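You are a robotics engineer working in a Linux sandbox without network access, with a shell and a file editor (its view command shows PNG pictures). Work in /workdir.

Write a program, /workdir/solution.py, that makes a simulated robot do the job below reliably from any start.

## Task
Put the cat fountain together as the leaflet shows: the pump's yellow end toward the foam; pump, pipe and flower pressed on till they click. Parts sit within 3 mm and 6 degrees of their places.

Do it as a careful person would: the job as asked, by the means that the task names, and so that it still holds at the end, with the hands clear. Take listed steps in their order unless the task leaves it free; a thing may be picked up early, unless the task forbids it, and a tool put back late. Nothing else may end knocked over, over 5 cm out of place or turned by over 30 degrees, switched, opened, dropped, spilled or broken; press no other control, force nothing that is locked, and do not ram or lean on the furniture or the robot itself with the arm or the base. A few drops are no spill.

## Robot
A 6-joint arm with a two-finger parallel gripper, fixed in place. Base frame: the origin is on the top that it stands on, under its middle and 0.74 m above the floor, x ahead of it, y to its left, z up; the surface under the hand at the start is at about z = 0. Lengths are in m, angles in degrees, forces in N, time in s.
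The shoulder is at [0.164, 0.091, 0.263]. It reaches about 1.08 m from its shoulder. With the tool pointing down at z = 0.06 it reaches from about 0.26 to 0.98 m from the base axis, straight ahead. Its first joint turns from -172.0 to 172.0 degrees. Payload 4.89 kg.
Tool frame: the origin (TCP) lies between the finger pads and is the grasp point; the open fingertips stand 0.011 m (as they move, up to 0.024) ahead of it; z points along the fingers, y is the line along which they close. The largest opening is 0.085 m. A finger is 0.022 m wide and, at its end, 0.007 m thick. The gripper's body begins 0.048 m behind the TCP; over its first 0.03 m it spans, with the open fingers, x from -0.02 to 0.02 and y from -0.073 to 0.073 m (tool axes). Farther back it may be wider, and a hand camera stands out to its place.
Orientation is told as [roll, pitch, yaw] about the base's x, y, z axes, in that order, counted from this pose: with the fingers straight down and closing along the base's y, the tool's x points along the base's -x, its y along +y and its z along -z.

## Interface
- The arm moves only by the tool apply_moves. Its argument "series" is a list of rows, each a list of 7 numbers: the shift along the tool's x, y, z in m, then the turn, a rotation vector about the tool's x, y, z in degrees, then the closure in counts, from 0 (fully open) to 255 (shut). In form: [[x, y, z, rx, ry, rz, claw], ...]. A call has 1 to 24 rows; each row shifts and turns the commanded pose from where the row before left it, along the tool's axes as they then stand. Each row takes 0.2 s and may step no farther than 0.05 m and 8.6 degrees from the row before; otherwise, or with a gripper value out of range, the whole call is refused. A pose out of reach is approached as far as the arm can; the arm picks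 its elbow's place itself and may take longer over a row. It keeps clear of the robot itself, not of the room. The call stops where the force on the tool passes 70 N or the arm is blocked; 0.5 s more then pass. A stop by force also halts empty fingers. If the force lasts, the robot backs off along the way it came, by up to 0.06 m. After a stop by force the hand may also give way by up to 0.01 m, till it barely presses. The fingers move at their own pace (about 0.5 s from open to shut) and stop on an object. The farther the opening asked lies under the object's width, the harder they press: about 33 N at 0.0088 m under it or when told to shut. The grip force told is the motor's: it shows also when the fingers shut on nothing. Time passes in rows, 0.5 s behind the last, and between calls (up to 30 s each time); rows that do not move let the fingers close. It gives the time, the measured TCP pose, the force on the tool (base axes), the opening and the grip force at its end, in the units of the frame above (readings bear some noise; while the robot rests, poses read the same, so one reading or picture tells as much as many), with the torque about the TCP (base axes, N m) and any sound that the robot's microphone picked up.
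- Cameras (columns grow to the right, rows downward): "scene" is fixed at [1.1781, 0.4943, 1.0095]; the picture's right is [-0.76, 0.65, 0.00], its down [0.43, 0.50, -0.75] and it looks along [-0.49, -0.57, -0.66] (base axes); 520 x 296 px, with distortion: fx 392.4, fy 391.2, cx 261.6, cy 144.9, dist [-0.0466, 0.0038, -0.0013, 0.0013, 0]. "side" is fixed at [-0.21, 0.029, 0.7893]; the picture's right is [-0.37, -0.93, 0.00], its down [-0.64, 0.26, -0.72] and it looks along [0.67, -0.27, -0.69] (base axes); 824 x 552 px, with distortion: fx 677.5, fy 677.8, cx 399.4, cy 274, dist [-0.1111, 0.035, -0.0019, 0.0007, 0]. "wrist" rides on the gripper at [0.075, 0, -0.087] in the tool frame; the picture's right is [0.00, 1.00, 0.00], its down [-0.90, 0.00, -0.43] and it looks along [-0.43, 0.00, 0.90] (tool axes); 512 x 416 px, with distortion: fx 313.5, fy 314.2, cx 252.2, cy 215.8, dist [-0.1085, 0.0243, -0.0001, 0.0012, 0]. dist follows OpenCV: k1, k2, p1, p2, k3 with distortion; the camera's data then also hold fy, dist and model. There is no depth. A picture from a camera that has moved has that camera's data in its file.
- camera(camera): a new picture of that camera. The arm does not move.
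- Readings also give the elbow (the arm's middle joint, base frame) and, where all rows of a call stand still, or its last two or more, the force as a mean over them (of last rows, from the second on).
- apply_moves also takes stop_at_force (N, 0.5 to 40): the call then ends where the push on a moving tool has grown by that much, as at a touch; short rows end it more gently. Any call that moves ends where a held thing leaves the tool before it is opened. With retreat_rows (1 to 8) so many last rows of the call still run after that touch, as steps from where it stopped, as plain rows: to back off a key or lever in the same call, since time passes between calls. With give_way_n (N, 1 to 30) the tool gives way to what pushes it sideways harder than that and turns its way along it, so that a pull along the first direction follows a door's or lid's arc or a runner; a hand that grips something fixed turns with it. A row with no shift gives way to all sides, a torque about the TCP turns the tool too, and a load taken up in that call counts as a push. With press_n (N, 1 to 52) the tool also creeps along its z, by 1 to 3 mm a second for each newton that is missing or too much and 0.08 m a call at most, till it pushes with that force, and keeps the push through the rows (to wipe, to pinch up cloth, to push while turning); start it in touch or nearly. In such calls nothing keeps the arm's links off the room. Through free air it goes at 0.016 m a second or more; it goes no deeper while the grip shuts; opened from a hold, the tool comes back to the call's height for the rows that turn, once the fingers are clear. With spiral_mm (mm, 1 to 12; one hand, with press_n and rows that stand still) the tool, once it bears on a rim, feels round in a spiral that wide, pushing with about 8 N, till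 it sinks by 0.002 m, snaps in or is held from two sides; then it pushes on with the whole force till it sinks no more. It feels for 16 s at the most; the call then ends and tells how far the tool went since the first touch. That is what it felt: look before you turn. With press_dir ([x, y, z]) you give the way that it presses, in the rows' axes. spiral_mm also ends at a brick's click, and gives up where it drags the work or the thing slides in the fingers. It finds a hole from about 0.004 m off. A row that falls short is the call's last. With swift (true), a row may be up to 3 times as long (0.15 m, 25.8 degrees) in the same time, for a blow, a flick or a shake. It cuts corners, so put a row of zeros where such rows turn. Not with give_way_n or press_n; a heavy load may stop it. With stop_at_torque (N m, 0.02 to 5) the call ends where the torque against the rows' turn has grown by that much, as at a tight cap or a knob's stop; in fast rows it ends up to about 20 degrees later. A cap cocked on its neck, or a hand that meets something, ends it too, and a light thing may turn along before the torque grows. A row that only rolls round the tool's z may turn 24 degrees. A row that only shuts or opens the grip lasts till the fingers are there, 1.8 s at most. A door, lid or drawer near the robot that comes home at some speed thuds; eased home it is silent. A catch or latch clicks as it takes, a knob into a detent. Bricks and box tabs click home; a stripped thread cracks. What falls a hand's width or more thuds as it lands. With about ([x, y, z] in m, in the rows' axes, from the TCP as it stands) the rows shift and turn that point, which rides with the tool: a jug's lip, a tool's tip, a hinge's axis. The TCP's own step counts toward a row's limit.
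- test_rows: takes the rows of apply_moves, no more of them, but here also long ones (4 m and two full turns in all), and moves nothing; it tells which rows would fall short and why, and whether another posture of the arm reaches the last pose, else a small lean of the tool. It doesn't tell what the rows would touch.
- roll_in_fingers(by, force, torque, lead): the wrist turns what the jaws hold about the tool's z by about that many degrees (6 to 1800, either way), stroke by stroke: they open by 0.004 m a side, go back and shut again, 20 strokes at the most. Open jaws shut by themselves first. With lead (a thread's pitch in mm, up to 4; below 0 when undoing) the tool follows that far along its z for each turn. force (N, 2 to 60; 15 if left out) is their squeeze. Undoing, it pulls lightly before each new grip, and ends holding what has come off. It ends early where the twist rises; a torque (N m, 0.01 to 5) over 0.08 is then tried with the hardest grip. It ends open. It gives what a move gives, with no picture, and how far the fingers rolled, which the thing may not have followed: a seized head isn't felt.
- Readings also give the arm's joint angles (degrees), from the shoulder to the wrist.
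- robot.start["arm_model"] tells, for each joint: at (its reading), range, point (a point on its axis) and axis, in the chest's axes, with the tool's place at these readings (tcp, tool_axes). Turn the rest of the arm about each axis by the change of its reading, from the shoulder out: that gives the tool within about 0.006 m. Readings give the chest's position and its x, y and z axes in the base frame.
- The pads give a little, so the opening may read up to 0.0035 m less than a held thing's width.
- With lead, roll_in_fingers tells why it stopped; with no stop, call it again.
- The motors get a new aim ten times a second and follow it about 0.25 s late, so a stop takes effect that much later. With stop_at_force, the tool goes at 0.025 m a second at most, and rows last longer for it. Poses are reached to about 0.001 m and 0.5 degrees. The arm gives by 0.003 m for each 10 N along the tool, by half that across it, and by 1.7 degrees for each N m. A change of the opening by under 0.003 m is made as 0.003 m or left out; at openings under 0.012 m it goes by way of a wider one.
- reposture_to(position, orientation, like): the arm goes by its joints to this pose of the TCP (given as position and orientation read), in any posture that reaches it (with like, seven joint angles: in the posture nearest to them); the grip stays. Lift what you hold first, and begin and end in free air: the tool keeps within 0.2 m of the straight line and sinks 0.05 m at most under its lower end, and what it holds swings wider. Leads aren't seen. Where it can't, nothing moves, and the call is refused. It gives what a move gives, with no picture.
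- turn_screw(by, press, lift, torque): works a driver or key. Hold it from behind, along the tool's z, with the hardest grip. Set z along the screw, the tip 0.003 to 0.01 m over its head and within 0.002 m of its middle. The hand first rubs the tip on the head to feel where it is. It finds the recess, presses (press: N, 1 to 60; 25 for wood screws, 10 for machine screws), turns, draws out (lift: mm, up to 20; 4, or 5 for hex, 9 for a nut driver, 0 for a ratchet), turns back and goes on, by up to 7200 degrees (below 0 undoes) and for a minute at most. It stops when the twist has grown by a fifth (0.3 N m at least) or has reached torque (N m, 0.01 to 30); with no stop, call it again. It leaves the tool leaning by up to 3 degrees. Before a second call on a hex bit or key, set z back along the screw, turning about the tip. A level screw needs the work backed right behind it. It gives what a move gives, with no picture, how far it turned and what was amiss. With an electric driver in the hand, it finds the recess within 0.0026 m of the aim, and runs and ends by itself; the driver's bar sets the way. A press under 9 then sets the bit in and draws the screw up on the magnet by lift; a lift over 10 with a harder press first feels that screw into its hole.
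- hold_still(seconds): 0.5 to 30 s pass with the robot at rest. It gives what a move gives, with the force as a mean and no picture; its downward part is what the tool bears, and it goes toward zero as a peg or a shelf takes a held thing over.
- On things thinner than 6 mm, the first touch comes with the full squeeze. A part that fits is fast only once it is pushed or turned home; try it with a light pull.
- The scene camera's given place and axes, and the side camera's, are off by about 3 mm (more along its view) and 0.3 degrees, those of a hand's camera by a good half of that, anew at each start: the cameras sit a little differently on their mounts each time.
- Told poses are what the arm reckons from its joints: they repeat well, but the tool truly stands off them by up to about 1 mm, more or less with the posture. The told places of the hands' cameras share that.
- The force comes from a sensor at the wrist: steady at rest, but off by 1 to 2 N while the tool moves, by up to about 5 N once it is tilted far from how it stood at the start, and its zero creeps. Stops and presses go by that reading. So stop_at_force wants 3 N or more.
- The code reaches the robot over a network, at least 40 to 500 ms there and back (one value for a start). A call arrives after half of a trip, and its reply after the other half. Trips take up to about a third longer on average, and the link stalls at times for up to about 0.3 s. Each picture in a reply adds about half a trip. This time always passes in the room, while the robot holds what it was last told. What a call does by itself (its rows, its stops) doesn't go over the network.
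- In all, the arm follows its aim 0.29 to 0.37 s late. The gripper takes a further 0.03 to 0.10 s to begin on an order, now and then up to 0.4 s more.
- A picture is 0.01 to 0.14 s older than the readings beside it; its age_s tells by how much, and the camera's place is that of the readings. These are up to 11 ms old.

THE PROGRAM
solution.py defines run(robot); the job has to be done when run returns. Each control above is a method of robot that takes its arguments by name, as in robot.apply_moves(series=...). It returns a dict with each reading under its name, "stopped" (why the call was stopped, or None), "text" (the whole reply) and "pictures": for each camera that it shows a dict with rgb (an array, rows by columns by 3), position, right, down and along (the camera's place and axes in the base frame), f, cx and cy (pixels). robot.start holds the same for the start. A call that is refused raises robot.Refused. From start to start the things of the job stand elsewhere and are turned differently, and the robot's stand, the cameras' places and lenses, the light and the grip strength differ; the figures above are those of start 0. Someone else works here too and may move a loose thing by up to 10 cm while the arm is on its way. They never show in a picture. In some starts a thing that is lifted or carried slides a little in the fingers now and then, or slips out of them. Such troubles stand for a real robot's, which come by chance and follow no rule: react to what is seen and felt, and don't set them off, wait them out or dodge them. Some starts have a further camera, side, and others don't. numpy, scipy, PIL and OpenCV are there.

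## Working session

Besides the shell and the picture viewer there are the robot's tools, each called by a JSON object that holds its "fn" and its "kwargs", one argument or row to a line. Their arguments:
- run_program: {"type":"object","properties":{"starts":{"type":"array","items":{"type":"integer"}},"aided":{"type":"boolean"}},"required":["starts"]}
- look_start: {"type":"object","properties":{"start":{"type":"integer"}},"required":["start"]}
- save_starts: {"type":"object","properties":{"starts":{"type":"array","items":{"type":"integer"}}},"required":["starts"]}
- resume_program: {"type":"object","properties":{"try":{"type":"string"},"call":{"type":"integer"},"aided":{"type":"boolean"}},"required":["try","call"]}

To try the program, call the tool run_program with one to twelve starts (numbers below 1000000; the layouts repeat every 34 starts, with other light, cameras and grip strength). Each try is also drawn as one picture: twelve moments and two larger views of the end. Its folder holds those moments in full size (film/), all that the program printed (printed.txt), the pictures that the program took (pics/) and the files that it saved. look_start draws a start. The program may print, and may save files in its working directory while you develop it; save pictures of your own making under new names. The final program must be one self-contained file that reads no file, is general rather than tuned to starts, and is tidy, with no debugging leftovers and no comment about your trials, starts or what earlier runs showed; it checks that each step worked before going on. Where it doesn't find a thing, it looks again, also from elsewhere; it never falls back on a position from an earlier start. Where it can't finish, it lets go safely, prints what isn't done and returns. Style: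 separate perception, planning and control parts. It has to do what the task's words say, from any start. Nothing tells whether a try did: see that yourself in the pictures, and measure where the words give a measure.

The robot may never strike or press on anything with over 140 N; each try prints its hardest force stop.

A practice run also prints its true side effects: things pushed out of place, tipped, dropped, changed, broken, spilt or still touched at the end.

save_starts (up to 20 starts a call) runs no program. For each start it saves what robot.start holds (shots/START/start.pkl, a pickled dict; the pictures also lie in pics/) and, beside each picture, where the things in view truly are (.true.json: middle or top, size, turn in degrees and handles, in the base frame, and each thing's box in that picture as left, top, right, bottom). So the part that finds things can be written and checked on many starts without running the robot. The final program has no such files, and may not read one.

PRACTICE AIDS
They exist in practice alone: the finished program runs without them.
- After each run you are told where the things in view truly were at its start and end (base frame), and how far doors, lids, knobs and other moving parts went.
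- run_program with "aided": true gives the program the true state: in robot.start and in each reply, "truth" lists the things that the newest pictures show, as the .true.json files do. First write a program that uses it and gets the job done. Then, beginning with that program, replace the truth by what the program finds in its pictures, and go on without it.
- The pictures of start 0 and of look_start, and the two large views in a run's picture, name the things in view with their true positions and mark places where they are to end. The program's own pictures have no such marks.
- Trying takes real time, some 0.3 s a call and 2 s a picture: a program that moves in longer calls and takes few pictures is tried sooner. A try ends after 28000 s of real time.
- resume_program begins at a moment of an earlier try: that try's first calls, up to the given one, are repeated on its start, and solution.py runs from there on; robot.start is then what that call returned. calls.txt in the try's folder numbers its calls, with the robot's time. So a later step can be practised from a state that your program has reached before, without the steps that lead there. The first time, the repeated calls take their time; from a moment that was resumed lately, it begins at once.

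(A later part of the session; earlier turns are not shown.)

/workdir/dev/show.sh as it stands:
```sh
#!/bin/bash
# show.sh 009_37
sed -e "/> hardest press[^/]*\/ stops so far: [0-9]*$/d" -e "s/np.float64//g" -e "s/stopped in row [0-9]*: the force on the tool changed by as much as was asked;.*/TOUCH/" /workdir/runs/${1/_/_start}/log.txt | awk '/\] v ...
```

```bash
cd /workdir/dev; cat src/a4b_eye*
```

```text
# ======================================================================================
# Perception: the record of the room
# ======================================================================================

class Room:
    """What is known of the things on the table, and of the one in the hand."""

    def __init__(self, bowl, leaflet):
        self.bowl, self.leaflet = bowl, leaflet
        self.loose, self.seated = [], {}
        self.held, self.hold = None, None
        self.fallen = set()
        self.berth = 0.012  # the extra distance that is kept from the leaflet

    def rests(self, kind):
        """The ways in which a kind may lie now."""
        return kind.rests + (kind.tumbles if kind in self.fallen else [])

    def fountain(self):
        return [self.bowl] + list(self.seated.values())

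    def move_fountain(self, bowl_pose):
        before, self.bowl.pose = inverse(self.bowl.pose), levelled(bowl_pose)
        for thing in self.seated.values():
            thing.pose = self.bowl.pose @ before @ thing.pose

    def seat(self, step):
        """Where a step's part belongs: square with the bowl, and centred by the part that takes it."""
        seat = self.bowl.pose @ step.seat
        for base in STEPS:
            if base.name == step.base:
                seat[:2, 3] = (self.seated[base.name].pose @ inverse(base.seat) @ step.seat)[:2, 3]
        return seat

    def unseat(self, step, where):
        """Takes back a step whose part is not in its place after all, so that it is fetched again from this pose."""
        thing = self.seated.pop(step.name)
        thing.pose, thing.perched = where, True
        self.loose.append(thing)

    def is_seat(self, step, where):
        """Whether a step's part at this pose is in its place, or only lacks the press that makes it click."""
        error = inverse(nearest_variant(step.kind, self.bowl.pose @ step.seat, where)) @ where
        points = outline_points(step.kind)
        rise = (moved(error, points) - points)[:, 2].max()
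        return (np.linalg.norm(error[:2, 3]) < 0.0028 and turn_between(error, np.eye(4)) < 5
                and rise < (0.0045 if step.kind.knob else 0.0035))

    def missing(self):
        """The kinds of the parts whose places are not known."""
        kinds = [step.kind for step in STEPS if step.name not in self.seated]
        for thing in self.loose + ([self.held] if self.held else []):
            kinds.remove(thing.kind)
        return kinds

    def fixtures(self):
        """The leaflet, the wall behind it and the wall of the corner to its left."""
        walls = Solid.box((-3, 0.08, 0), (3, 1, 3)), Solid.box((-3, -3, 0), (-0.72, 1, 3))
        return ([solid.at(self.leaflet.pose, self.berth) for solid in LEAFLET.shape.solids]
                + [wall.at(self.leaflet.pose) for wall in walls])

    def obstacles(self, but=None):
        solids = self.fixtures() + [solid for thing in self.fountain() if thing is not but for solid in thing.solids()]
        return solids + [solid.at(thing.pose, 0.004) for thing in self.loose if thing is not but
                         for solid in thing.kind.shape.solids]

    def screens(self, but=None):
        """The solids that can hide something."""
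        things = [self.leaflet] + self.fountain() + self.loose + ([self.held] if self.held else [])
        stand = [solid.at(np.eye(4), 0.005) for solid in STAND]
        return stand + [solid for thing in things if thing is not but for solid in thing.solids()]

    def cells(self, size):
        """Points of the table in front of the leaflet, as far as the arm reaches."""
        grid = np.array(list(itertools.product(np.arange(-0.56, 0.57, size), np.arange(-0.7, 0.01, size), [0.0])))
        grid = moved(self.leaflet.pose, grid)
        radius = np.linalg.norm(grid[:, :2] - SHOULDER[:2], axis=1)
        return grid[(radius > 0.17) & (radius < 1.08)]

    def spots(self):
        """Places to put a part down: well inside the table."""
        cells = self.cells(0.05)
        x, y, _ = moved(inverse(self.leaflet.pose), cells).T
        return cells[(np.abs(x) < 0.34) & (y > -0.61) & (y < -0.15), :2]

    def has_space_for(self, thing, but=None):
        """Whether a thing could lie there: on the table, and not where another one is."""
        x, y = (inverse(self.leaflet.pose) @ thing.pose)[:2, 3]
        footprint = moved(thing.pose, outline_points(thing.kind))[:, :2]
        footprint += 0.003 * unit(thing.middle()[:2] - footprint)  # it may touch another
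        points = np.array([(*point, z, 0.0) for point in footprint for z in (0.002, 0.006)])
        others = [solid for other in self.fountain() + self.loose if other is not but for solid in other.solids()]
        return abs(x) < 0.65 and -0.8 < y < 0.08 and Bodies(STAND + others).gap(points) > -0.0015

    def gap_round(self, thing):
        """How near a part is to the nearest other known thing; below zero if it would lie in it."""
        points = moved(thing.pose, outline_points(thing.kind))
        others = [solid for other in self.fountain() + self.loose if other is not thing for solid in other.solids()]
        return Bodies(others).gap(np.c_[points, np.zeros(len(points))])

    def could_be_missing(self, sightings):
        """Those of some (score, thing) pairs that may show a missing part, the best first."""
        for score, thing in sorted(sightings, key=lambda sighting: -sighting[0]):
            if score > 0.7 * thing.kind.plain and thing.kind in self.missing() and self.has_space_for(thing):
                yield score, thing

    def admit(self, sightings, margin):
        """Records the best sightings of the missing parts, as far as they are plain by this margin."""
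        for score, thing in self.could_be_missing(sightings):
            if score > thing.kind.plain + margin:
                self.loose.append(thing)

    def hunches(self, sightings):
        """A few faint sightings that are worth a closer look."""
        things = []
        for _, thing in self.could_be_missing(sightings):
            if not any(map(thing.is_like, things)):
                things.append(thing)
        return things[:5]


def find_landmarks(views):
    """The bowl and the leaflet that stands behind it, as things; None if either does not show."""
    bowls = [found for view in views for found in Overhead(view, (0.3, 0.0), 1.0, 0.004, STAND).find(BOWL)]
    bowl = max(bowls, key=lambda found: found.score, default=Found(np.eye(4), 0.0))
    leaflet = Found(np.eye(4), 0.0)
    for view in views:
        for found in Overhead(view, bowl.pose[:2, 3], 0.9, 0.008).find(LEAFLET, 10):
            x, y = (inverse(found.pose) @ bowl.pose)[:2, 3]
            if abs(x) < 0.5 and -0.7 < y < -0.12 and inverse(found.pose)[1, 3] < -0.25 and found.score > leaflet.score:
                leaflet = found
    log("landmarks", bowl.score, leaflet.score, off_truth(BOWL, bowl.pose))  #dev
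    if bowl.score < 0.22 or leaflet.score < 0.3:
        return None
    return Thing(BOWL, levelled(bowl.pose)), Thing(LEAFLET, levelled(leaflet.pose))


def calibrate(views, thing, solids):
    """How the hand camera's place is to be corrected, and a thing's pose, from views all round the thing."""
    def sight(view):
        return Sight(view, thing.kind.shape,
                     lambda x: inverse(view.camera @ nudge(x[3:])) @ thing.pose @ flat_pose(*x[:3]),
                     view.blockers(solids))

    fit = fit_edges([sight(view) for view in views], (0.003, 0.003, 1.5, 0.002, 0.002, 0.003, 0.2, 0.2, 0.2), 12.0)
    return nudge(fit.x[3:]), Found(thing.pose @ flat_pose(*fit.x[:3]), fit.score)


def measure_leaflet(views, room):
    """The leaflet's pose from pictures that each show a piece of its outline."""
    def sight(view):
        return Sight(view, LEAFLET.shape, lambda x: inverse(view.camera) @ room.leaflet.pose @ flat_pose(*x),
                     view.blockers(room.screens(room.leaflet)))

    fit = fit_edges([sight(view) for view in views], (0.01, 0.01, 1.0), 24.0, 1.5)
    log("leaflet", fit.x * (1e3, 1e3, 1), fit.score, fit.count)  #dev
    return room.leaflet.pose @ flat_pose(*fit.x) if fit.score > 0.6 and fit.count > 30 else room.leaflet.pose


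def spot_parts(view, room, centre):
    """Sightings of the missing parts round a point, as (score, thing) pairs."""
    overhead = Overhead(view, centre, 0.45, 0.002, room.screens())
    sightings = [(found.score, Thing(kind, found.pose)) for kind in set(room.missing())
                 for found in overhead.find(kind, 4, room.rests(kind))]
    log("spot", [(t.kind.name, round(float(s), 2), off_truth(t.kind, t.pose)) for s, t in sightings if s > 0.75 * t.kind.plain])  #dev
    return sightings


def unexplained(view, room):
    """The view without those edges of the known things that show, so that they cannot pass for a missing part's."""
    sights = [Sight(view, thing.kind.shape, lambda x, thing=thing: inverse(view.camera) @ thing.pose,
                    view.blockers(room.screens(thing))) for thing in room.fountain() + room.loose]
    scan = EdgeScan(sights, np.zeros(1), np.ones(1), 2.5)
    return view.without(scan.points[ndimage.binary_opening(scan.peaks.max(axis=1) > 0.4, np.ones(5))])


def contradiction(view, shape, where):
    """How many explained edges show where the shape would hide them, for each edge of its own."""
    place = inverse(view.camera) @ where
    behind = view.explained + 0.012 * unit(view.explained)
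    hidden = np.any([solid.at(place, -0.002).hides(behind) for solid in shape.solids], axis=0)
    return hidden.sum() / max(1, len(shape.visible(place)[0]))


def spot_perched(view, room, kind, centre, half_width):
    """Sightings of a fallen part on or against another thing, as (score, thing) pairs."""
    cell = 0.003 if kind.large else 0.002
    searches = [(Overhead(view, centre, half_width, cell, STAND + room.leaflet.solids()), 0.006)]
    if kind.radius > 0.09 or "filter holder" in room.seated:
        searches.append((Overhead(view, room.bowl.pose[:2, 3], 0.12 + kind.radius, cell), 0.06))
    things = [Thing(kind, guess, perched=True) for overhead, height in searches
              for rest in room.rests(kind) + kind.leans
              for guess in overhead.candidates(kind.anywhere, raised(rest, height), 3)]
    things = [thing for thing in things if room.gap_round(thing) < 0.02]
    rough = sorted((measure_perched([view], room, thing, restarts=False) for thing in things), key=lambda f: -f.score)
    found = [measure_perched([view], room, Thing(kind, where)) for where, _ in rough[:5]]
    log("perched", [(round(float(s), 2), off_truth(kind, p), round(p[2, 3] * 1e3), round(angle_between(p[:3, 2], Z))) for p, s in found if s > 0.15])  #dev
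    return [(score, Thing(kind, where, perched=True)) for where, score in found]


def settle_perched(views, room, sightings):
    """The thing that some sightings show, going by pictures from several sides; None if they come to nothing."""
    guesses = [guess for _, guess in sorted(sightings, key=lambda sighting: -sighting[0])[:10]]
    fits = sorted((measure_perched(views, room, guess) for guess in guesses), key=lambda found: -found.score)
    log("examined", [(round(float(s), 2), off_truth(guesses[0].kind, p), round(p[2, 3] * 1e3), round(angle_between(p[:3, 2], Z)), round(room.gap_round(Thing(guesses[0].kind, p)) * 1e3)) for p, s in fits[:5]])  #dev
    things = [Thing(guesses[0].kind, where, perched=True) for where, score in fits if score > 0.3]
    return next((thing for thing in things if -0.005 < room.gap_round(thing) < 0.02), None)


def measure_perched(views, room, thing, doubt=0.016, restarts=True):
    """As measure_askew, but the score also counts the colours, and what the part shows and hides."""
    shape, screens = thing.kind.anywhere.shape, [solid.at(shift(z=-doubt / 2)) for solid in room.screens(thing)]
    where, score = measure_askew(views, thing, screens, doubt, restarts)
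    return Found(where, score * np.mean([plainness(view, shape, where, screens)
                                         / (1 + 8 * contradiction(view, shape, where)) for view in views]))


def measure_lying(view, room, thing):
    """A loose part's pose from a close picture. Nearby fits compete, as it may have been nudged or turned."""
    if thing.perched:
        log("lying perched", measure_perched([view], room, thing, 0.006, False).score, off_truth(thing.kind, measure_perched([view], room, thing, 0.006, False).pose))  #dev
        return measure_perched([view], room, thing, 0.006, restarts=False)
    kind, screens = thing.kind, room.screens(thing)
    best = recognise(view, kind, thing.pose, screens)
    rests = room.rests(kind) if best.score < 0.5 or kind in room.fallen else [kind.rest_like(thing.pose)]
    for found in Overhead(view, thing.pose[:2, 3], 0.16, 0.0015, screens).find(kind, 3, rests):
        possible = distance(found.pose, thing.pose) < 0.13 and room.has_space_for(Thing(kind, found.pose), thing)
        if possible and found.score > best.score + 0.05:
            upright = abs(found.pose[2, 2]) > 0.99
            best = found._replace(pose=nearest_variant(kind, found.pose, thing.pose)) if upright else found
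    log("lying", kind.name, best.score, off_truth(kind, best.pose), distance(best.pose, thing.pose) * 1e3)  #dev
    return best


def measure_held(view, room, expected):
    """The pose of the part in the fingers, and whether it has slid from where it is expected.

    Depth is hard to see, so each freer account has to earn its freedom by a better fit.
    """
    thing, closing = room.held, view.tool[:3, 1]
    shape = thing.kind.shape
    if thing.kind.soft:
        across = abs(closing @ expected[:3, 1]) > 0.7
        shape = foam_shape(width=view.opening) if across else foam_shape(thickness=view.opening)
    level = unit(cross(closing, -Z))
    pads = moved(view.tool, (0.0, 0.0, tip_reach(room.hold.width) - PAD))
    pivot = pose(np.column_stack([level, closing, cross(level, closing)]), pads)
    swing = 0.03 if thing.kind.large else 0.08
    accounts = (((0.001, 0.0007, 0.0004, 0.3, 0.6, 0.6), 9.0, 0.0),      # held fast
                ((0.0007, 0.0007, 0.0004, 0.3, 4.0, 0.6), 24.0, swing),  # swung about the line of the jaws
                ((0.0007, 0.0007, 0.0004, 0.3, 0.6, 5.0), 20.0, 0.06),   # twisted about the vertical
                ((0.0007, 0.0007, 0.005, 0.4, 1.0, 4.0), 30.0, 0.07),    # sagged under its weight
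                ((0.004, 0.001, 0.005, 1.5, 8.0, 4.0), 30.0, 0.15))      # pushed askew
    screens = room.screens(thing)
    fits = [refit(view, shape, expected, sigma, screens, pivot, reach, 1.6) for sigma, reach, _ in accounts]
    best = int(np.argmax([found.score - handicap for found, (*_, handicap) in zip(fits, accounts)]))
    if fits[best].score < 0.35:
        guesses = [pivot @ turn(Y, angle) @ inverse(pivot) @ expected for angle in range(-90, 91, 10)]
        sigma = (0.004, 0.0007, 0.004, 0.4, 4.0, 1.0)
        swung = max((refit(view, shape, guess, sigma, screens, pivot, 30.0, 1.6) for guess in guesses),
                    key=lambda found: found.score * share_seen(view, shape, found.pose, screens))
        log("far swing", swung.score, fits[best].score, (inverse(pivot) @ swung.pose @ inverse(expected) @ pivot)[:3, 3] * 1e3, rotation_vector(inverse(pivot) @ swung.pose @ inverse(expected) @ pivot))  #dev
        if swung.score > max(0.35, fits[best].score + 0.15):
            return swung, True
    c = inverse(pivot) @ fits[best].pose @ inverse(expected) @ pivot  #dev
    log("held", thing.kind.name, ["fast", "slid-swung", "slid-twist", "slid-sag", "slid-free"][best], c[:3, 3] * 1e3, rotation_vector(c), np.array([f.score for f in fits]))  #dev
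    return fits[best], best > 0


def measure_fountain(view, room, guess, rough=False):
    """The bowl's pose, judged by all that is in it too; None where too little of it shows.

    A mere strip of the rim tells little, so it only trims the guess, unless that is rough.
    """
    before = inverse(view.camera) @ guess
    change = guess @ inverse(room.bowl.pose)

    def sight(thing):
        after = inverse(room.bowl.pose) @ thing.pose
        others = [solid.at(change) for other in room.fountain() if other is not thing for solid in other.solids()]
        others += room.held.solids() if room.held else []
        return Sight(view, thing.kind.shape, lambda x: before @ flat_pose(*x) @ after, view.blockers(others))

    sights = [sight(thing) for thing in room.fountain()]
    fit = fit_edges(sights, (0.0007, 0.0007, 0.3, 0.0003), 4.0)
    if rough or fit.count > 250:
        fit = fit_edges(sights, (0.003, 0.003, 1.5, 0.0003), 12.0)
    log("fountain", fit.x * [1e3, 1e3, 1, 1e3], fit.score, fit.count, off_truth(BOWL, guess @ flat_pose(*fit.x[:3])))  #dev
    return Found(guess @ flat_pose(*fit.x[:3]), fit.score) if fit.count >= 70 else None


def find_fountain(view, room):
    """The bowl's pose after it has been moved; None if it does not show."""
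    cover = room.seated.get("dish", room.bowl)
    rest = shift(z=cover.pose[2, 3])
    overhead = Overhead(view, cover.pose[:2, 3], 0.25, 0.002, room.held.solids() if room.held else [])
    guesses = [levelled(guess) @ turn(Z, yaw) for guess in overhead.candidates(cover.kind, rest, 3) for yaw in (0, 180)]
    found = [measure_fountain(view, room, guess, True) for guess in guesses if turn_between(guess, room.bowl.pose) < 90]
    return max(filter(None, found), default=None,
               key=lambda sighting: sighting.score + 0.15 * (distance(sighting.pose, room.bowl.pose) < 0.008))


def measure_flat(view, room, thing, seat):
    """The pose of a part that lies flat on its seat."""
    sigma = (0.0015, 0.0015, 0.0003, 0.1, 0.1, min(5.0, np.degrees(0.0025 / thing.kind.radius)))
    where, score = refit(view, thing.kind.shape, seat, sigma, room.screens(thing), reach=16.0, slack=1.3)
    return Found(raised(levelled(where), seat[2, 3]), score)


def measure_askew(views, thing, screens, doubt=0.006, restarts=True):
    """The pose of a part that may lean on something, with its edges up to about this far higher or lower."""
    pivot, lean = pose(position=thing.middle()), min(20.0, np.degrees(doubt / thing.kind.radius))
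    level_axes = thing.pose[:3, np.argsort(np.abs(thing.pose[2, :3]))[:2]].T

    def fit_from(tilted):
        after = tilted @ inverse(pivot) @ thing.pose
        sights = [Sight(view, thing.kind.shape, lambda x, eye=inverse(view.camera): eye @ pivot @ nudge(x) @ after,
                        view.blockers(screens)) for view in views]
        fit = fit_edges(sights, (0.003, 0.003, doubt / 3, lean / 3, lean / 3, 4.0), 16.0, 1.3)
        return Found(pivot @ nudge(fit.x) @ after, fit.score)

    tilts = [np.eye(4)] + [turn(axis, angle) for axis in level_axes for angle in (lean, -lean) if restarts]
    return max(map(fit_from, tilts), key=lambda found: found.score)
```

```bash
cd /workdir/dev; ./show.sh 035_116 | sed -n 112,215p | grep -v "TOUCH\|fountain" | cut -c1-150 | tail -42; cat crop.py
```

```text
[294] touch pipe [-0.16  0.02  8.83] [ 0.11 -0.12 -0.02] [-0.8  0.3  1.6] True
v45 [295] held pipe fast [-0.22 -0.04  0.03] [ 0.01  0.22 -0.  ] [0.54 0.56 0.54 0.55 0.59]
[298] touch pipe [-0.25 -0.17  8.83] [ 0.11 -0.13  0.  ] [-0.8  0.2  1.6] True
[299] touch pipe [-0.24 -0.21  8.81] [ 0.11 -0.43  0.  ] [-0.2  0.   1.3] True
v46 [300] held pipe fast [-0.23 -0.05  0.03] [ 0.01  0.2  -0.  ] [0.55 0.58 0.55 0.56 0.62]
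[303] touch pipe [-0.35 -0.3   8.94] [-0.19  0.19  0.05] [-0.4  0.2  1.5] True
[305] touch pipe [-0.57 -0.06  8.92] [-0.19 -0.11  0.05] [ 0.  -0.4  1.3] True
v47 [306] held pipe fast [-0.23 -0.04  0.03] [ 0.01  0.23 -0.  ] [0.53 0.58 0.53 0.55 0.6 ]
[309] touch pipe [0.81 0.45 8.59] [ 0.26 -0.33  0.03] [-0.3 -0.2  2.2] True
[310] touch pipe [0.77 0.52 8.59] [ 0.03 -0.33  0.03] [-0.3  0.   1.6] True
v48 [312] held pipe fast [-0.22 -0.03  0.03] [ 0.01  0.23 -0.  ] [0.55 0.58 0.54 0.56 0.61]
[315] touch pipe [0.15 0.2  8.93] [ 0.11 -0.14  0.03] [-0.9 -0.3  1.1] True
[316] touch pipe [0.05 0.38 8.96] [ 0.18 -0.24  0.09] [-1.2 -0.2  1.3] True
v49 [317] held pipe fast [-0.22 -0.04  0.03] [ 0.01  0.22 -0.  ] [0.54 0.58 0.54 0.56 0.61]
[320] touch pipe [0.14 0.35 8.9 ] [ 0.03 -0.02 -0.06] [-0.4 -0.2  1.6] True
[322] touch pipe [0.15 0.32 8.88] [ 0.03 -0.32 -0.06] [-0.6 -0.5  1.8] True
v50 [323] held pipe fast [-0.22 -0.05  0.03] [ 0.01  0.23 -0.  ] [0.54 0.57 0.54 0.56 0.6 ]
[326] touch pipe [-0.16 -0.1   8.84] [ 0.18  0.16 -0.08] [-0.8  0.   1.3] True
[327] touch pipe [-0.26 -0.05  8.83] [ 0.18 -0.14 -0.08] [-0.3  0.1  1.2] True
v51 [328] held pipe fast [-0.23 -0.05  0.03] [ 0.01  0.24 -0.  ] [0.54 0.58 0.54 0.55 0.6 ]
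[331] touch pipe [-0.12 -0.54  8.7 ] [-0.27 -0.05  0.09] [-0.3 -0.3  1.6] True
[333] touch pipe [-0.33 -0.48  8.66] [-0.34 -0.25  0.03] [-0.1 -0.3  1.6] True
v52 [334] held pipe fast [-0.23 -0.05  0.03] [ 0.01  0.24 -0.  ] [0.55 0.58 0.55 0.56 0.62]
[337] touch pipe [-0.64  0.11  8.63] [ 0.11 -0.15  0.13] [-0.6  0.2  1.5] True
[338] touch pipe [-0.63  0.08  8.62] [ 0.11 -0.45  0.13] [-0.2  0.   1.4] True
v53 [340] held pipe fast [-0.23 -0.04  0.03] [ 0.01  0.24 -0.  ] [0.54 0.57 0.54 0.56 0.6 ]
[343] touch pipe [ 0.27 -0.15  7.11] [-0.19  0.25  0.05] [-0.2  0.1  0.4] True
[345] touch pipe [0.57 0.04 2.02] [-0.27 -0.45  0.08] [-0.8  0.1  3.3] True
[349] CHECK pipe [-0.03 -0.26  0.  ] [0.   0.   0.28] 0.6 [-0.23 -0.32  2.08] [-0.05 -0.09  0.36] 0.61 False
[357] top 1.01
[358] push [-1.2  0.4  5.1] 0.1
[360] push [-0.5  0.7  9.9] 0.2
[361] push [-1.1  0.5 13.9] 0.4
[362]    > heard: snap
[362] push [-2.   2.3 16.7] 1.3
[367] PLAN filter holder True 0.11 0.05 0.0
v56 [372] lying holder 0.81 None 0.73
v57 [374] lying holder 0.8 None 0.31
[380] gripped 0.03 0.03 42.7
v58 [382] held holder fast [-0.04  0.05 -0.13] [ 0.11  0.06 -0.11] [0.79 0.79 0.79 0.79 0.79]
v59 [387] held holder fast [-0.   -0.   -0.18] [ 0.08  0.07 -0.11] [0.71 0.71 0.71 0.71 0.71]
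v60 [390] held holder fast [-0.   -0.03 -0.14] [ 0.08  0.02 -0.13] [0.76 0.76 0.76 0.76 0.76]
import sys; A=sys.argv; sys.argv=['x']
exec(open('/workdir/dev/vw.py').read().split("if __name__")[0])
f=float(A[1]); box=tuple(map(int,A[2].split(','))); ims=[]
for a in A[3:]:
    run,n=a.split(':'); bare=n.endswith('b'); n=int(n.rstrip('b'))
    v,r,d=loadv(run,n); im=overlay(v,r,[] if bare else r.fountain()+r.loose+([r.held] if r.held else []),f,box)
    cv2.putText(im,f"{run} {n} {d['label']}"[:34],(5,18),0,.55,(255,255,0),2); ims.append(im)
save('a',grid(ims,max(1,int(1600/ims[0].shape[1]))))
```

```bash
cd /workdir/dev; cat src/a2_parts*
```

```text
# A way to hold a part: the tool's pose in the part's frame, the part's width there,
# and how much less it is liked than the best way.
Hold = namedtuple("Hold", "tool width cost")
SLANTS = (-55, -45, -35, -15, 0, 15, 35, 45, 55)


def pinches(x, y, lowest, width, yaws, cost=0.0, rest=np.eye(4), leans=range(-45, 46, 5)):
    """Holds on a part in a rest pose, with the pads no lower than the given height.

    The jaws close along y turned by each yaw, and the hand leans about that line.
    """
    holds = []
    for yaw, lean in itertools.product(yaws, leans):
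        height = lowest + PAD * (abs(np.cos(np.radians(lean))) + abs(np.sin(np.radians(lean))))
        tool = flat_pose(x, y, yaw, height) @ turn(Y, lean) @ POINTING_DOWN @ shift(z=PAD - tip_reach(width))
        holds.append(Hold(inverse(rest) @ tool, width, cost))
    return holds


def all_round(holds, period):
    """These holds and their twins on a part that is the same after a turn about z."""
    return [hold._replace(tool=turn(Z, yaw) @ hold.tool) for hold in holds for yaw in np.arange(0, 360, period)]


@dataclass(eq=False)
class Kind:
    """A kind of part. Its frame lies in the middle of its underside."""
    name: str
    shape: Shape
    period: float                                # the turn about z after which it is the same
    holds: list = field(default_factory=list)
    rests: list = field(default_factory=lambda: [np.eye(4)])
    tumbles: list = field(default_factory=list)  # further rest poses, which it may take if it falls
    entry: float = 0.0                           # height over its seat at which it can first touch
    pushes: tuple = (4.0, 9.0)                   # the forces with which it is fed in
    fair_cost: float = 1.3                       # a dearer hold is worth a stopover
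    knob: float = 0.0                            # height at which a part that clicks is pressed on
    soft: bool = False
    plain: float = 0.35                          # the score from which it counts as seen

    def rest_like(self, where):
        """The rest pose that is most like this pose."""
        rests = [twin for rest in self.rests + self.tumbles for twin in variants(self, rest)]
        return min(rests, key=lambda rest: round(angle_between(rest[2, :3], where[2, :3])))

    @cached_property
    def radius(self):
        return np.linalg.norm(self.shape.samples[:, :2], axis=1).max()

    @cached_property
    def anywhere(self):
        """The kind as it looks off the table: a shiny one loses the colours that it has there."""
        shape = copy.copy(self.shape)
        shape.spots = [] if shape.turned else shape.spots
        return replace(self, shape=shape)

    @cached_property
    def leans(self):
        """Poses in which a large part leans on something, with its lowest point on the table."""
        tilts = [turn(Z, -yaw) @ turn(Y, angle) @ turn(Z, yaw) for angle in (17, 34) for yaw in (0, 50, 90, 130)]
        return [raised(tilted, -moved(tilted, outline_points(self))[:, 2].min()) for tilted in tilts if self.large]

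    @property
    def large(self):
        """Whether it is large enough for a slight tilt to show in a picture."""
        return self.radius > 0.04


def variants(kind, where):
    """All poses in which a kind fills the same space as in this one."""
    return [where @ turn(Z, yaw) for yaw in np.arange(0, 360, kind.period)]


def nearest_variant(kind, where, near):
    return min(variants(kind, where), key=lambda variant: turn_between(variant, near))


def outline_points(kind):
    """Points all over a part, to keep it clear of the room."""
    points = kind.shape.samples[:, :3]
    return points[np.unique(np.rint(points / 0.012), axis=0, return_index=True)[1]]


def make_bowl():
    shape = Shape(0.003)
    shape.prism(rounded_rectangle(-0.0982, 0.0982, -0.0731, 0.0731, 0.0085), 0.004, 0.068,
                foot=0.3, radius=0.002, ends_teal=True)
    shape.prism(rounded_rectangle(-0.0985, 0.0985, -0.0725, 0.0725, 0.0085)[::-1], 0.067, 0.068,
                foot=0.0, radius=0.002, weight=0.3)
    shape.spacing = 0.002
    shape.prism(rounded_rectangle(-0.0273, 0.052, -0.0215, 0.0215), 0.006, 0.0139)
    shape.mark(rounded_rectangle(-0.0247, 0.0247, -0.0187, 0.0187), 0.0139)
    shape.mark(rounded_rectangle(0.0297, 0.0491, -0.0187, 0.0187), 0.0139)
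    shape.solids.append(Solid.box((-0.1, -0.075, 0.0), (0.1, 0.075, 0.006)))
    for side in (-1, 1):
        shape.solids.append(Solid.box((-0.1, side * 0.071, 0.0), (0.1, side * 0.075, 0.07)))
        shape.solids.append(Solid.box((side * 0.096, -0.075, 0.0), (side * 0.1, 0.075, 0.07)))
        shape.solids.append(Solid.box((-0.0273, side * 0.019, 0.0), (0.052, side * 0.0215, 0.014)))
    shape.paint(TEAL, ((-0.07, -0.04, 0.07), (-0.04, 0.04), [0.006]), ((-0.07, 0.0, 0.07), (-0.073, 0.073), [0.068]))
    return Kind("bowl", shape, 360)


def make_pump():
    shape = Shape(0.0015)
    shape.block((-0.024, -0.018, 0.0), (0.0145, 0.018, 0.032), 0.0023, tone=DARKER)
    shape.block((0.0145, -0.018, 0.0), (0.024, 0.018, 0.032), 0.002)
    shape.cylinder(0.0055, 0.032, 0.04, ends=(0, 1), weight=0.4)
    shape.paint(DARK, ((-0.018, -0.006, 0.008), (-0.012, 0.012), [0.032]), up=[Z])
    shape.paint(YELLOW, ([0.0195], (-0.011, 0.0, 0.011), [0.032]), up=[Z])
    shape.paint(DARK, ((-0.002, 0.002), (-0.002, 0.002), [0.037]), up=SIDES[:4])
    for sign, colour in ((-1, DARK), (1, YELLOW)):
        shape.paint(DARK, ((-0.018, -0.006, 0.008), [sign * 0.018], (0.006, 0.026)), up=[sign * Y])
        shape.paint(YELLOW, ([0.0195], [sign * 0.018], (0.007, 0.016, 0.025)), up=[sign * Y])
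        shape.paint(colour, ([sign * 0.024], (-0.011, 0.011), (0.007, 0.025)), up=[sign * X])
    holds = pinches(0, 0, 0.013, 0.036, (0, 180)) + pinches(0, 0, 0.013, 0.048, (90, 270), cost=0.3)
    tumbles = [shift(z=height) @ turn(axis, angle) @ shift(z=-0.016)
               for axis, height in ((X, 0.018), (Y, 0.024)) for angle in (-90, 90)]
    holds += [hold for rest, width, yaw in zip(tumbles, (0.048, 0.048, 0.036, 0.036), (90, 90, 0, 0))
              for hold in pinches(0, 0, 0.008, width, (yaw, yaw + 180), 2.0, rest, SLANTS)]
    return Kind("pump", shape, 360, holds, tumbles=tumbles, entry=0.008, knob=0.04, plain=0.27)


def foam_shape(thickness=0.018, width=0.036):
    shape = Shape(0.0015)
    shape.block((-thickness / 2, -width / 2, 0.0), (thickness / 2, width / 2, 0.028), 0.0018)
    shape.paint(BLUE, ((-0.004, 0.004), (-0.011, 0.0, 0.011), (0.009, 0.019)))
    return shape


def make_foam():
    holds = pinches(0, 0, 0.013, 0.036, (0, 180)) + pinches(0, 0, 0.013, 0.018, (90, 270), cost=0.3)
    tumbles = [shift(z=height) @ turn(axis, angle) @ shift(z=-0.014)
               for axis, height in ((Y, 0.009), (X, 0.018)) for angle in (-90, 90)]
    holds += [hold for rest, width, yaw in zip(tumbles, (0.036, 0.036, 0.018, 0.018), (0, 0, 90, 90))
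              for hold in pinches(*moved(rest, 0.02 * Z)[:2], 0.003, width, (yaw, yaw + 180), 2.0, rest, SLANTS)]
    return Kind("foam", foam_shape(), 180, holds, tumbles=tumbles, entry=0.008, pushes=(3.5,), soft=True)


def make_pipe():
    shape = Shape(0.0015, turned=True)
    shape.cylinder(0.012, 0.0, 0.009, crease=0.6)
    shape.cylinder(0.009, 0.009, 0.066, ends=(0, 1), crease=0.6)
    shape.cylinder(0.005, 0.066, 0.0745, ends=(0, 1))
    shape.mark(circle(0.0035, 14), 0.0745, tone=DARKER)
    for colour, up in ((GREY, SIDES[:4]), (DIM, SIDES[4:])):  # upright steel mirrors the table
        shape.paint(colour, ([-0.005], (-0.003, 0.003), (0.005, 0.02, 0.035, 0.05, 0.06)), up=up)
    for side in (-1, 1):
        shape.paint(BARE, ([0.0], [side * 0.019], (0.005, 0.025, 0.045, 0.065)), ([0.0], [0.0], [0.037 + side * 0.055]))
    lying = shift(z=0.0106) @ turn(Y, 92.6) @ shift(z=-0.0375)
    across = pinches(0.012, 0, 0.0025, 0.018, (0, 180), rest=lying, leans=range(-60, 61, 5))
    rolled = pinches(0.012, 0, 0.006, 0.018, (0, 180), rest=lying)
    holds = (across + pinches(0, 0, 0.04, 0.018, range(0, 360, 30), leans=range(-45, 46, 15))
             + [Hold(turn(Z, roll) @ hold.tool, hold.width, 1.0) for hold in rolled for roll in (-14, -7, 7, 14)])
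    return Kind("pipe", shape, 15, holds, [lying, np.eye(4)], entry=0.008, fair_cost=3.6, knob=0.0745, plain=0.22)


def make_holder():
    shape = Shape(0.003)
    shape.prism(rounded_rectangle(-0.094, 0.094, -0.069, 0.069, 0.006), 0.0, 0.004, tone=LIGHTER)
    shape.solids.append(Solid.box((-0.094, -0.069, 0.0), (0.094, 0.069, 0.004)))
    shape.slots(0.055, 0.014, 0.0014, 9, 0.004)
    for middle, wall in itertools.product((-0.055, 0.055), (0.0, 0.0023)):
        x, y = 0.0221 + wall, 0.0512 + wall
        shape.mark(rounded_rectangle(middle - x, middle + x, -y, y), 0.0085, weight=0.3)
    shape.mark(circle(0.0099), 0.03, tone=DARKER)
    shape.cylinder(0.0158, 0.004, 0.03, ends=(0, 1), weight=0.3)
    shape.paint(PALE, ((-0.085, -0.025, 0.025, 0.085), (-0.06, 0.06), [0.004]))
    holds = pinches(0, 0, 0.0125, 0.032, (90, 270)) + pinches(0, 0, 0.0125, 0.032, range(0, 360, 15), cost=1.0)
    return Kind("holder", shape, 180, holds, entry=0.064, pushes=(4.0,), plain=0.45)


def make_filter():
    shape = Shape(0.003)
    shape.prism(rounded_rectangle(-0.02, 0.02, -0.049, 0.049, 0.003), 0.001, 0.015, radius=0.001)
    shape.solids.append(Solid.box((-0.021, -0.05, 0.0), (0.021, 0.05, 0.016)))
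    shape.mark(rounded_rectangle(-0.017, 0.017, -0.046, 0.046), 0.016, tone=DARKER)
    shape.mark(rounded_rectangle(-0.0207, 0.0207, -0.0497, 0.0497, 0.0035), 0.0003, -1, tone=LIGHTER)
    shape.paint(DARK, ((-0.01, 0.01), (-0.036, 0.0, 0.036), [0.016]), up=[Z])
    shape.paint(GREEN, ((-0.019, 0.019), (-0.04, -0.015, 0.015, 0.04), [0.016]), up=[Z])
    shape.paint(GREEN, ((-0.014, 0.0, 0.014), (-0.042, -0.015, 0.015, 0.042), [0.0]), up=[-Z])
    for sign in (-1, 1):
        shape.paint(GREEN, ([sign * 0.021], (-0.042, -0.015, 0.015, 0.042), (0.005, 0.011)), up=[sign * X])
        shape.paint(GREEN, ((-0.014, 0.0, 0.014), [sign * 0.05], (0.005, 0.011)), up=[sign * Y])
    holds = [hold for y in (-0.03, 0.0, 0.03) for hold in pinches(0, y, 0.0065, 0.042, (90, 270), 8 * abs(y))]
    flipped, on_end, on_side = (shift(z=height) @ turn(axis, angle) @ shift(z=-0.008)
                                for axis, angle, height in ((X, 180, 0.008), (X, 90, 0.05), (Y, 90, 0.021)))
    for y in (-0.033, 0.033):
        holds += pinches(0, y, 0.0035, 0.042, (90, 270), 2.0, flipped, SLANTS)
        holds += all_round(pinches(0, y, 0.012, 0.016, (90, 270), 2.0, on_side, SLANTS), 180)
    return Kind("filter", shape, 180, holds, tumbles=[flipped, on_end, on_side], entry=0.018)


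def make_dish():
    shape = Shape(0.003)
    shape.prism(rounded_rectangle(-0.0986, 0.0986, -0.0736, 0.0736), 0.005, 0.0165, weight=0.5)
    shape.solids.append(Solid.box((-0.1, -0.075, 0.003), (0.1, 0.075, 0.0095)))
    shape.slots(0.069, 0.009, 0.0012, 7, 0.0095)
    shape.mark(circle(0.017), 0.034, tone=DARKER)
    shape.cylinder(0.022, 0.0095, 0.034, ends=(0, 1), weight=0.3)
    shape.paint(PALE, ((-0.08, -0.04, 0.04, 0.08), (-0.05, 0.05), [0.0095]))
    holds = pinches(0, 0, 0.014, 0.044, (90, 270)) + pinches(0, 0, 0.014, 0.044, range(0, 360, 15), cost=1.0)
    return Kind("dish", shape, 180, holds, entry=0.049)


def make_flower():
    shape = Shape(0.0015)
    waves = 6 * np.arange(60) * 2 * np.pi / 60
    petals = circle(0.0234 - 0.0025 * np.cos(waves) + 0.0002 * np.cos(2 * waves), 60)
    shape.prism(petals, 0.0118, 0.0175, foot=1.0, radius=0.0018)
    shape.cylinder(0.0105, 0.0, 0.01, ends=(1, 0))
    shape.prism(circle(0.004), 0.0208, 0.0208, foot=1.0, radius=0.007, tone=DARKER, weight=2.75)  # the domed middle
    shape.solids += [Solid.drum(0.0225, 0.01, 0.0193), Solid.drum(0.0095, 0.0193, 0.027)]
    shape.paint(YELLOW, ((-0.004, 0.004), (-0.004, 0.004), [0.027]), up=[Z])
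    shape.paint(YELLOW, ((-0.005, 0.005), (-0.005, 0.005), [0.0]), up=[-Z])  # the stem is a yellowish green
    shape.paint(YELLOW, ((-0.003, 0.003), (-0.003, 0.003), (0.003, 0.023)), up=SIDES[:4])
    for z, up in ((0.0193, [Z]), (0.01, [-Z]), (0.0147, SIDES[:4])):
        shape.paint(PALE, ((-0.016, 0.016), (-0.009, 0.009), [z]), ([0.0], (-0.019, 0.019), [z]), up=up)
    flipped = shift(z=0.027) @ turn(X, 180)
    on_edge = [shift(z=0.027) @ turn(Y, 90) @ turn(Z, roll) @ shift(z=-0.0147) for roll in (0, 20, 40)]
    leaning = shift(z=0.0059) @ turn(Y, 36)
    holds = (pinches(0, 0, 0.007, 0.054, range(0, 360, 30))
             + pinches(0, 0, 0.003, 0.054, range(0, 360, 60), 2.0, flipped, SLANTS))
    return Kind("flower", shape, 60, holds, tumbles=[flipped, leaning] + on_edge,
                entry=0.009, knob=0.027, plain=0.3)


def make_leaflet():
    """The leaflet leans on its own stand, just in front of a wall."""
    shape = Shape(0.008)
    corners = [(-0.21, -0.095, 0.0), (0.21, -0.095, 0.0), (0.21, 0.055, 0.265), (-0.21, 0.055, 0.265)]
    face = unit(np.array([0.0, -0.265, 0.15]))
    for a, b in zip(corners, np.roll(corners, -1, axis=0)):
        shape.edge(a, b, left=face, tone=LIGHTER)
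    shape.solids.append(Solid.hull(corners + [(x, 0.1, z) for x, _, z in corners], [face]))
    return Kind("leaflet", shape, 360)


BOWL, PUMP, FOAM, PIPE = make_bowl(), make_pump(), make_foam(), make_pipe()
HOLDER, FILTER, DISH, FLOWER = make_holder(), make_filter(), make_dish(), make_flower()
LEAFLET = make_leaflet()

# The leaflet's steps: each part, its seat in the bowl's frame, and the earlier step that takes it.
Step = namedtuple("Step", "name kind seat base")
STEPS = (
    Step("pump", PUMP, shift(0.0, 0.0, 0.006), None),
    Step("foam", FOAM, shift(0.0394, 0.0, 0.006), None),
    Step("pipe", PIPE, shift(0.0, 0.0, 0.038), "pump"),
    Step("filter holder", HOLDER, shift(0.0, 0.0, 0.048), "pipe"),
    Step("first filter", FILTER, shift(0.055, 0.0, 0.052), "filter holder"),
    Step("second filter", FILTER, shift(-0.055, 0.0, 0.052), "filter holder"),
    Step("dish", DISH, shift(0.0, 0.0, 0.064), None),
    Step("flower", FLOWER, shift(0.0, 0.0, 0.104), "pipe"),
)


@dataclass(eq=False)
class Thing:
    """A thing in the room, where it was last seen."""
    kind: Kind
    pose: np.ndarray
    clicked: bool = False
    perched: bool = False  # it lies on or against another thing

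    def solids(self):
        return [solid.at(self.pose) for solid in self.kind.shape.solids]

    def middle(self):
        return moved(self.pose, self.kind.shape.samples[:, :3].mean(axis=0))

    def is_like(self, other):
        """Whether the other one is of the same kind and at about the same place."""
        return other.kind is self.kind and np.linalg.norm(other.middle() - self.middle()) < 0.025
```

```bash
cd /workdir/dev; python3 crop.py 2 120,100,400,416 035_116:32 035_116:33 035_116:34 035_116:34b 035_116:53 035_116:53b
```

```text
(no output)
```

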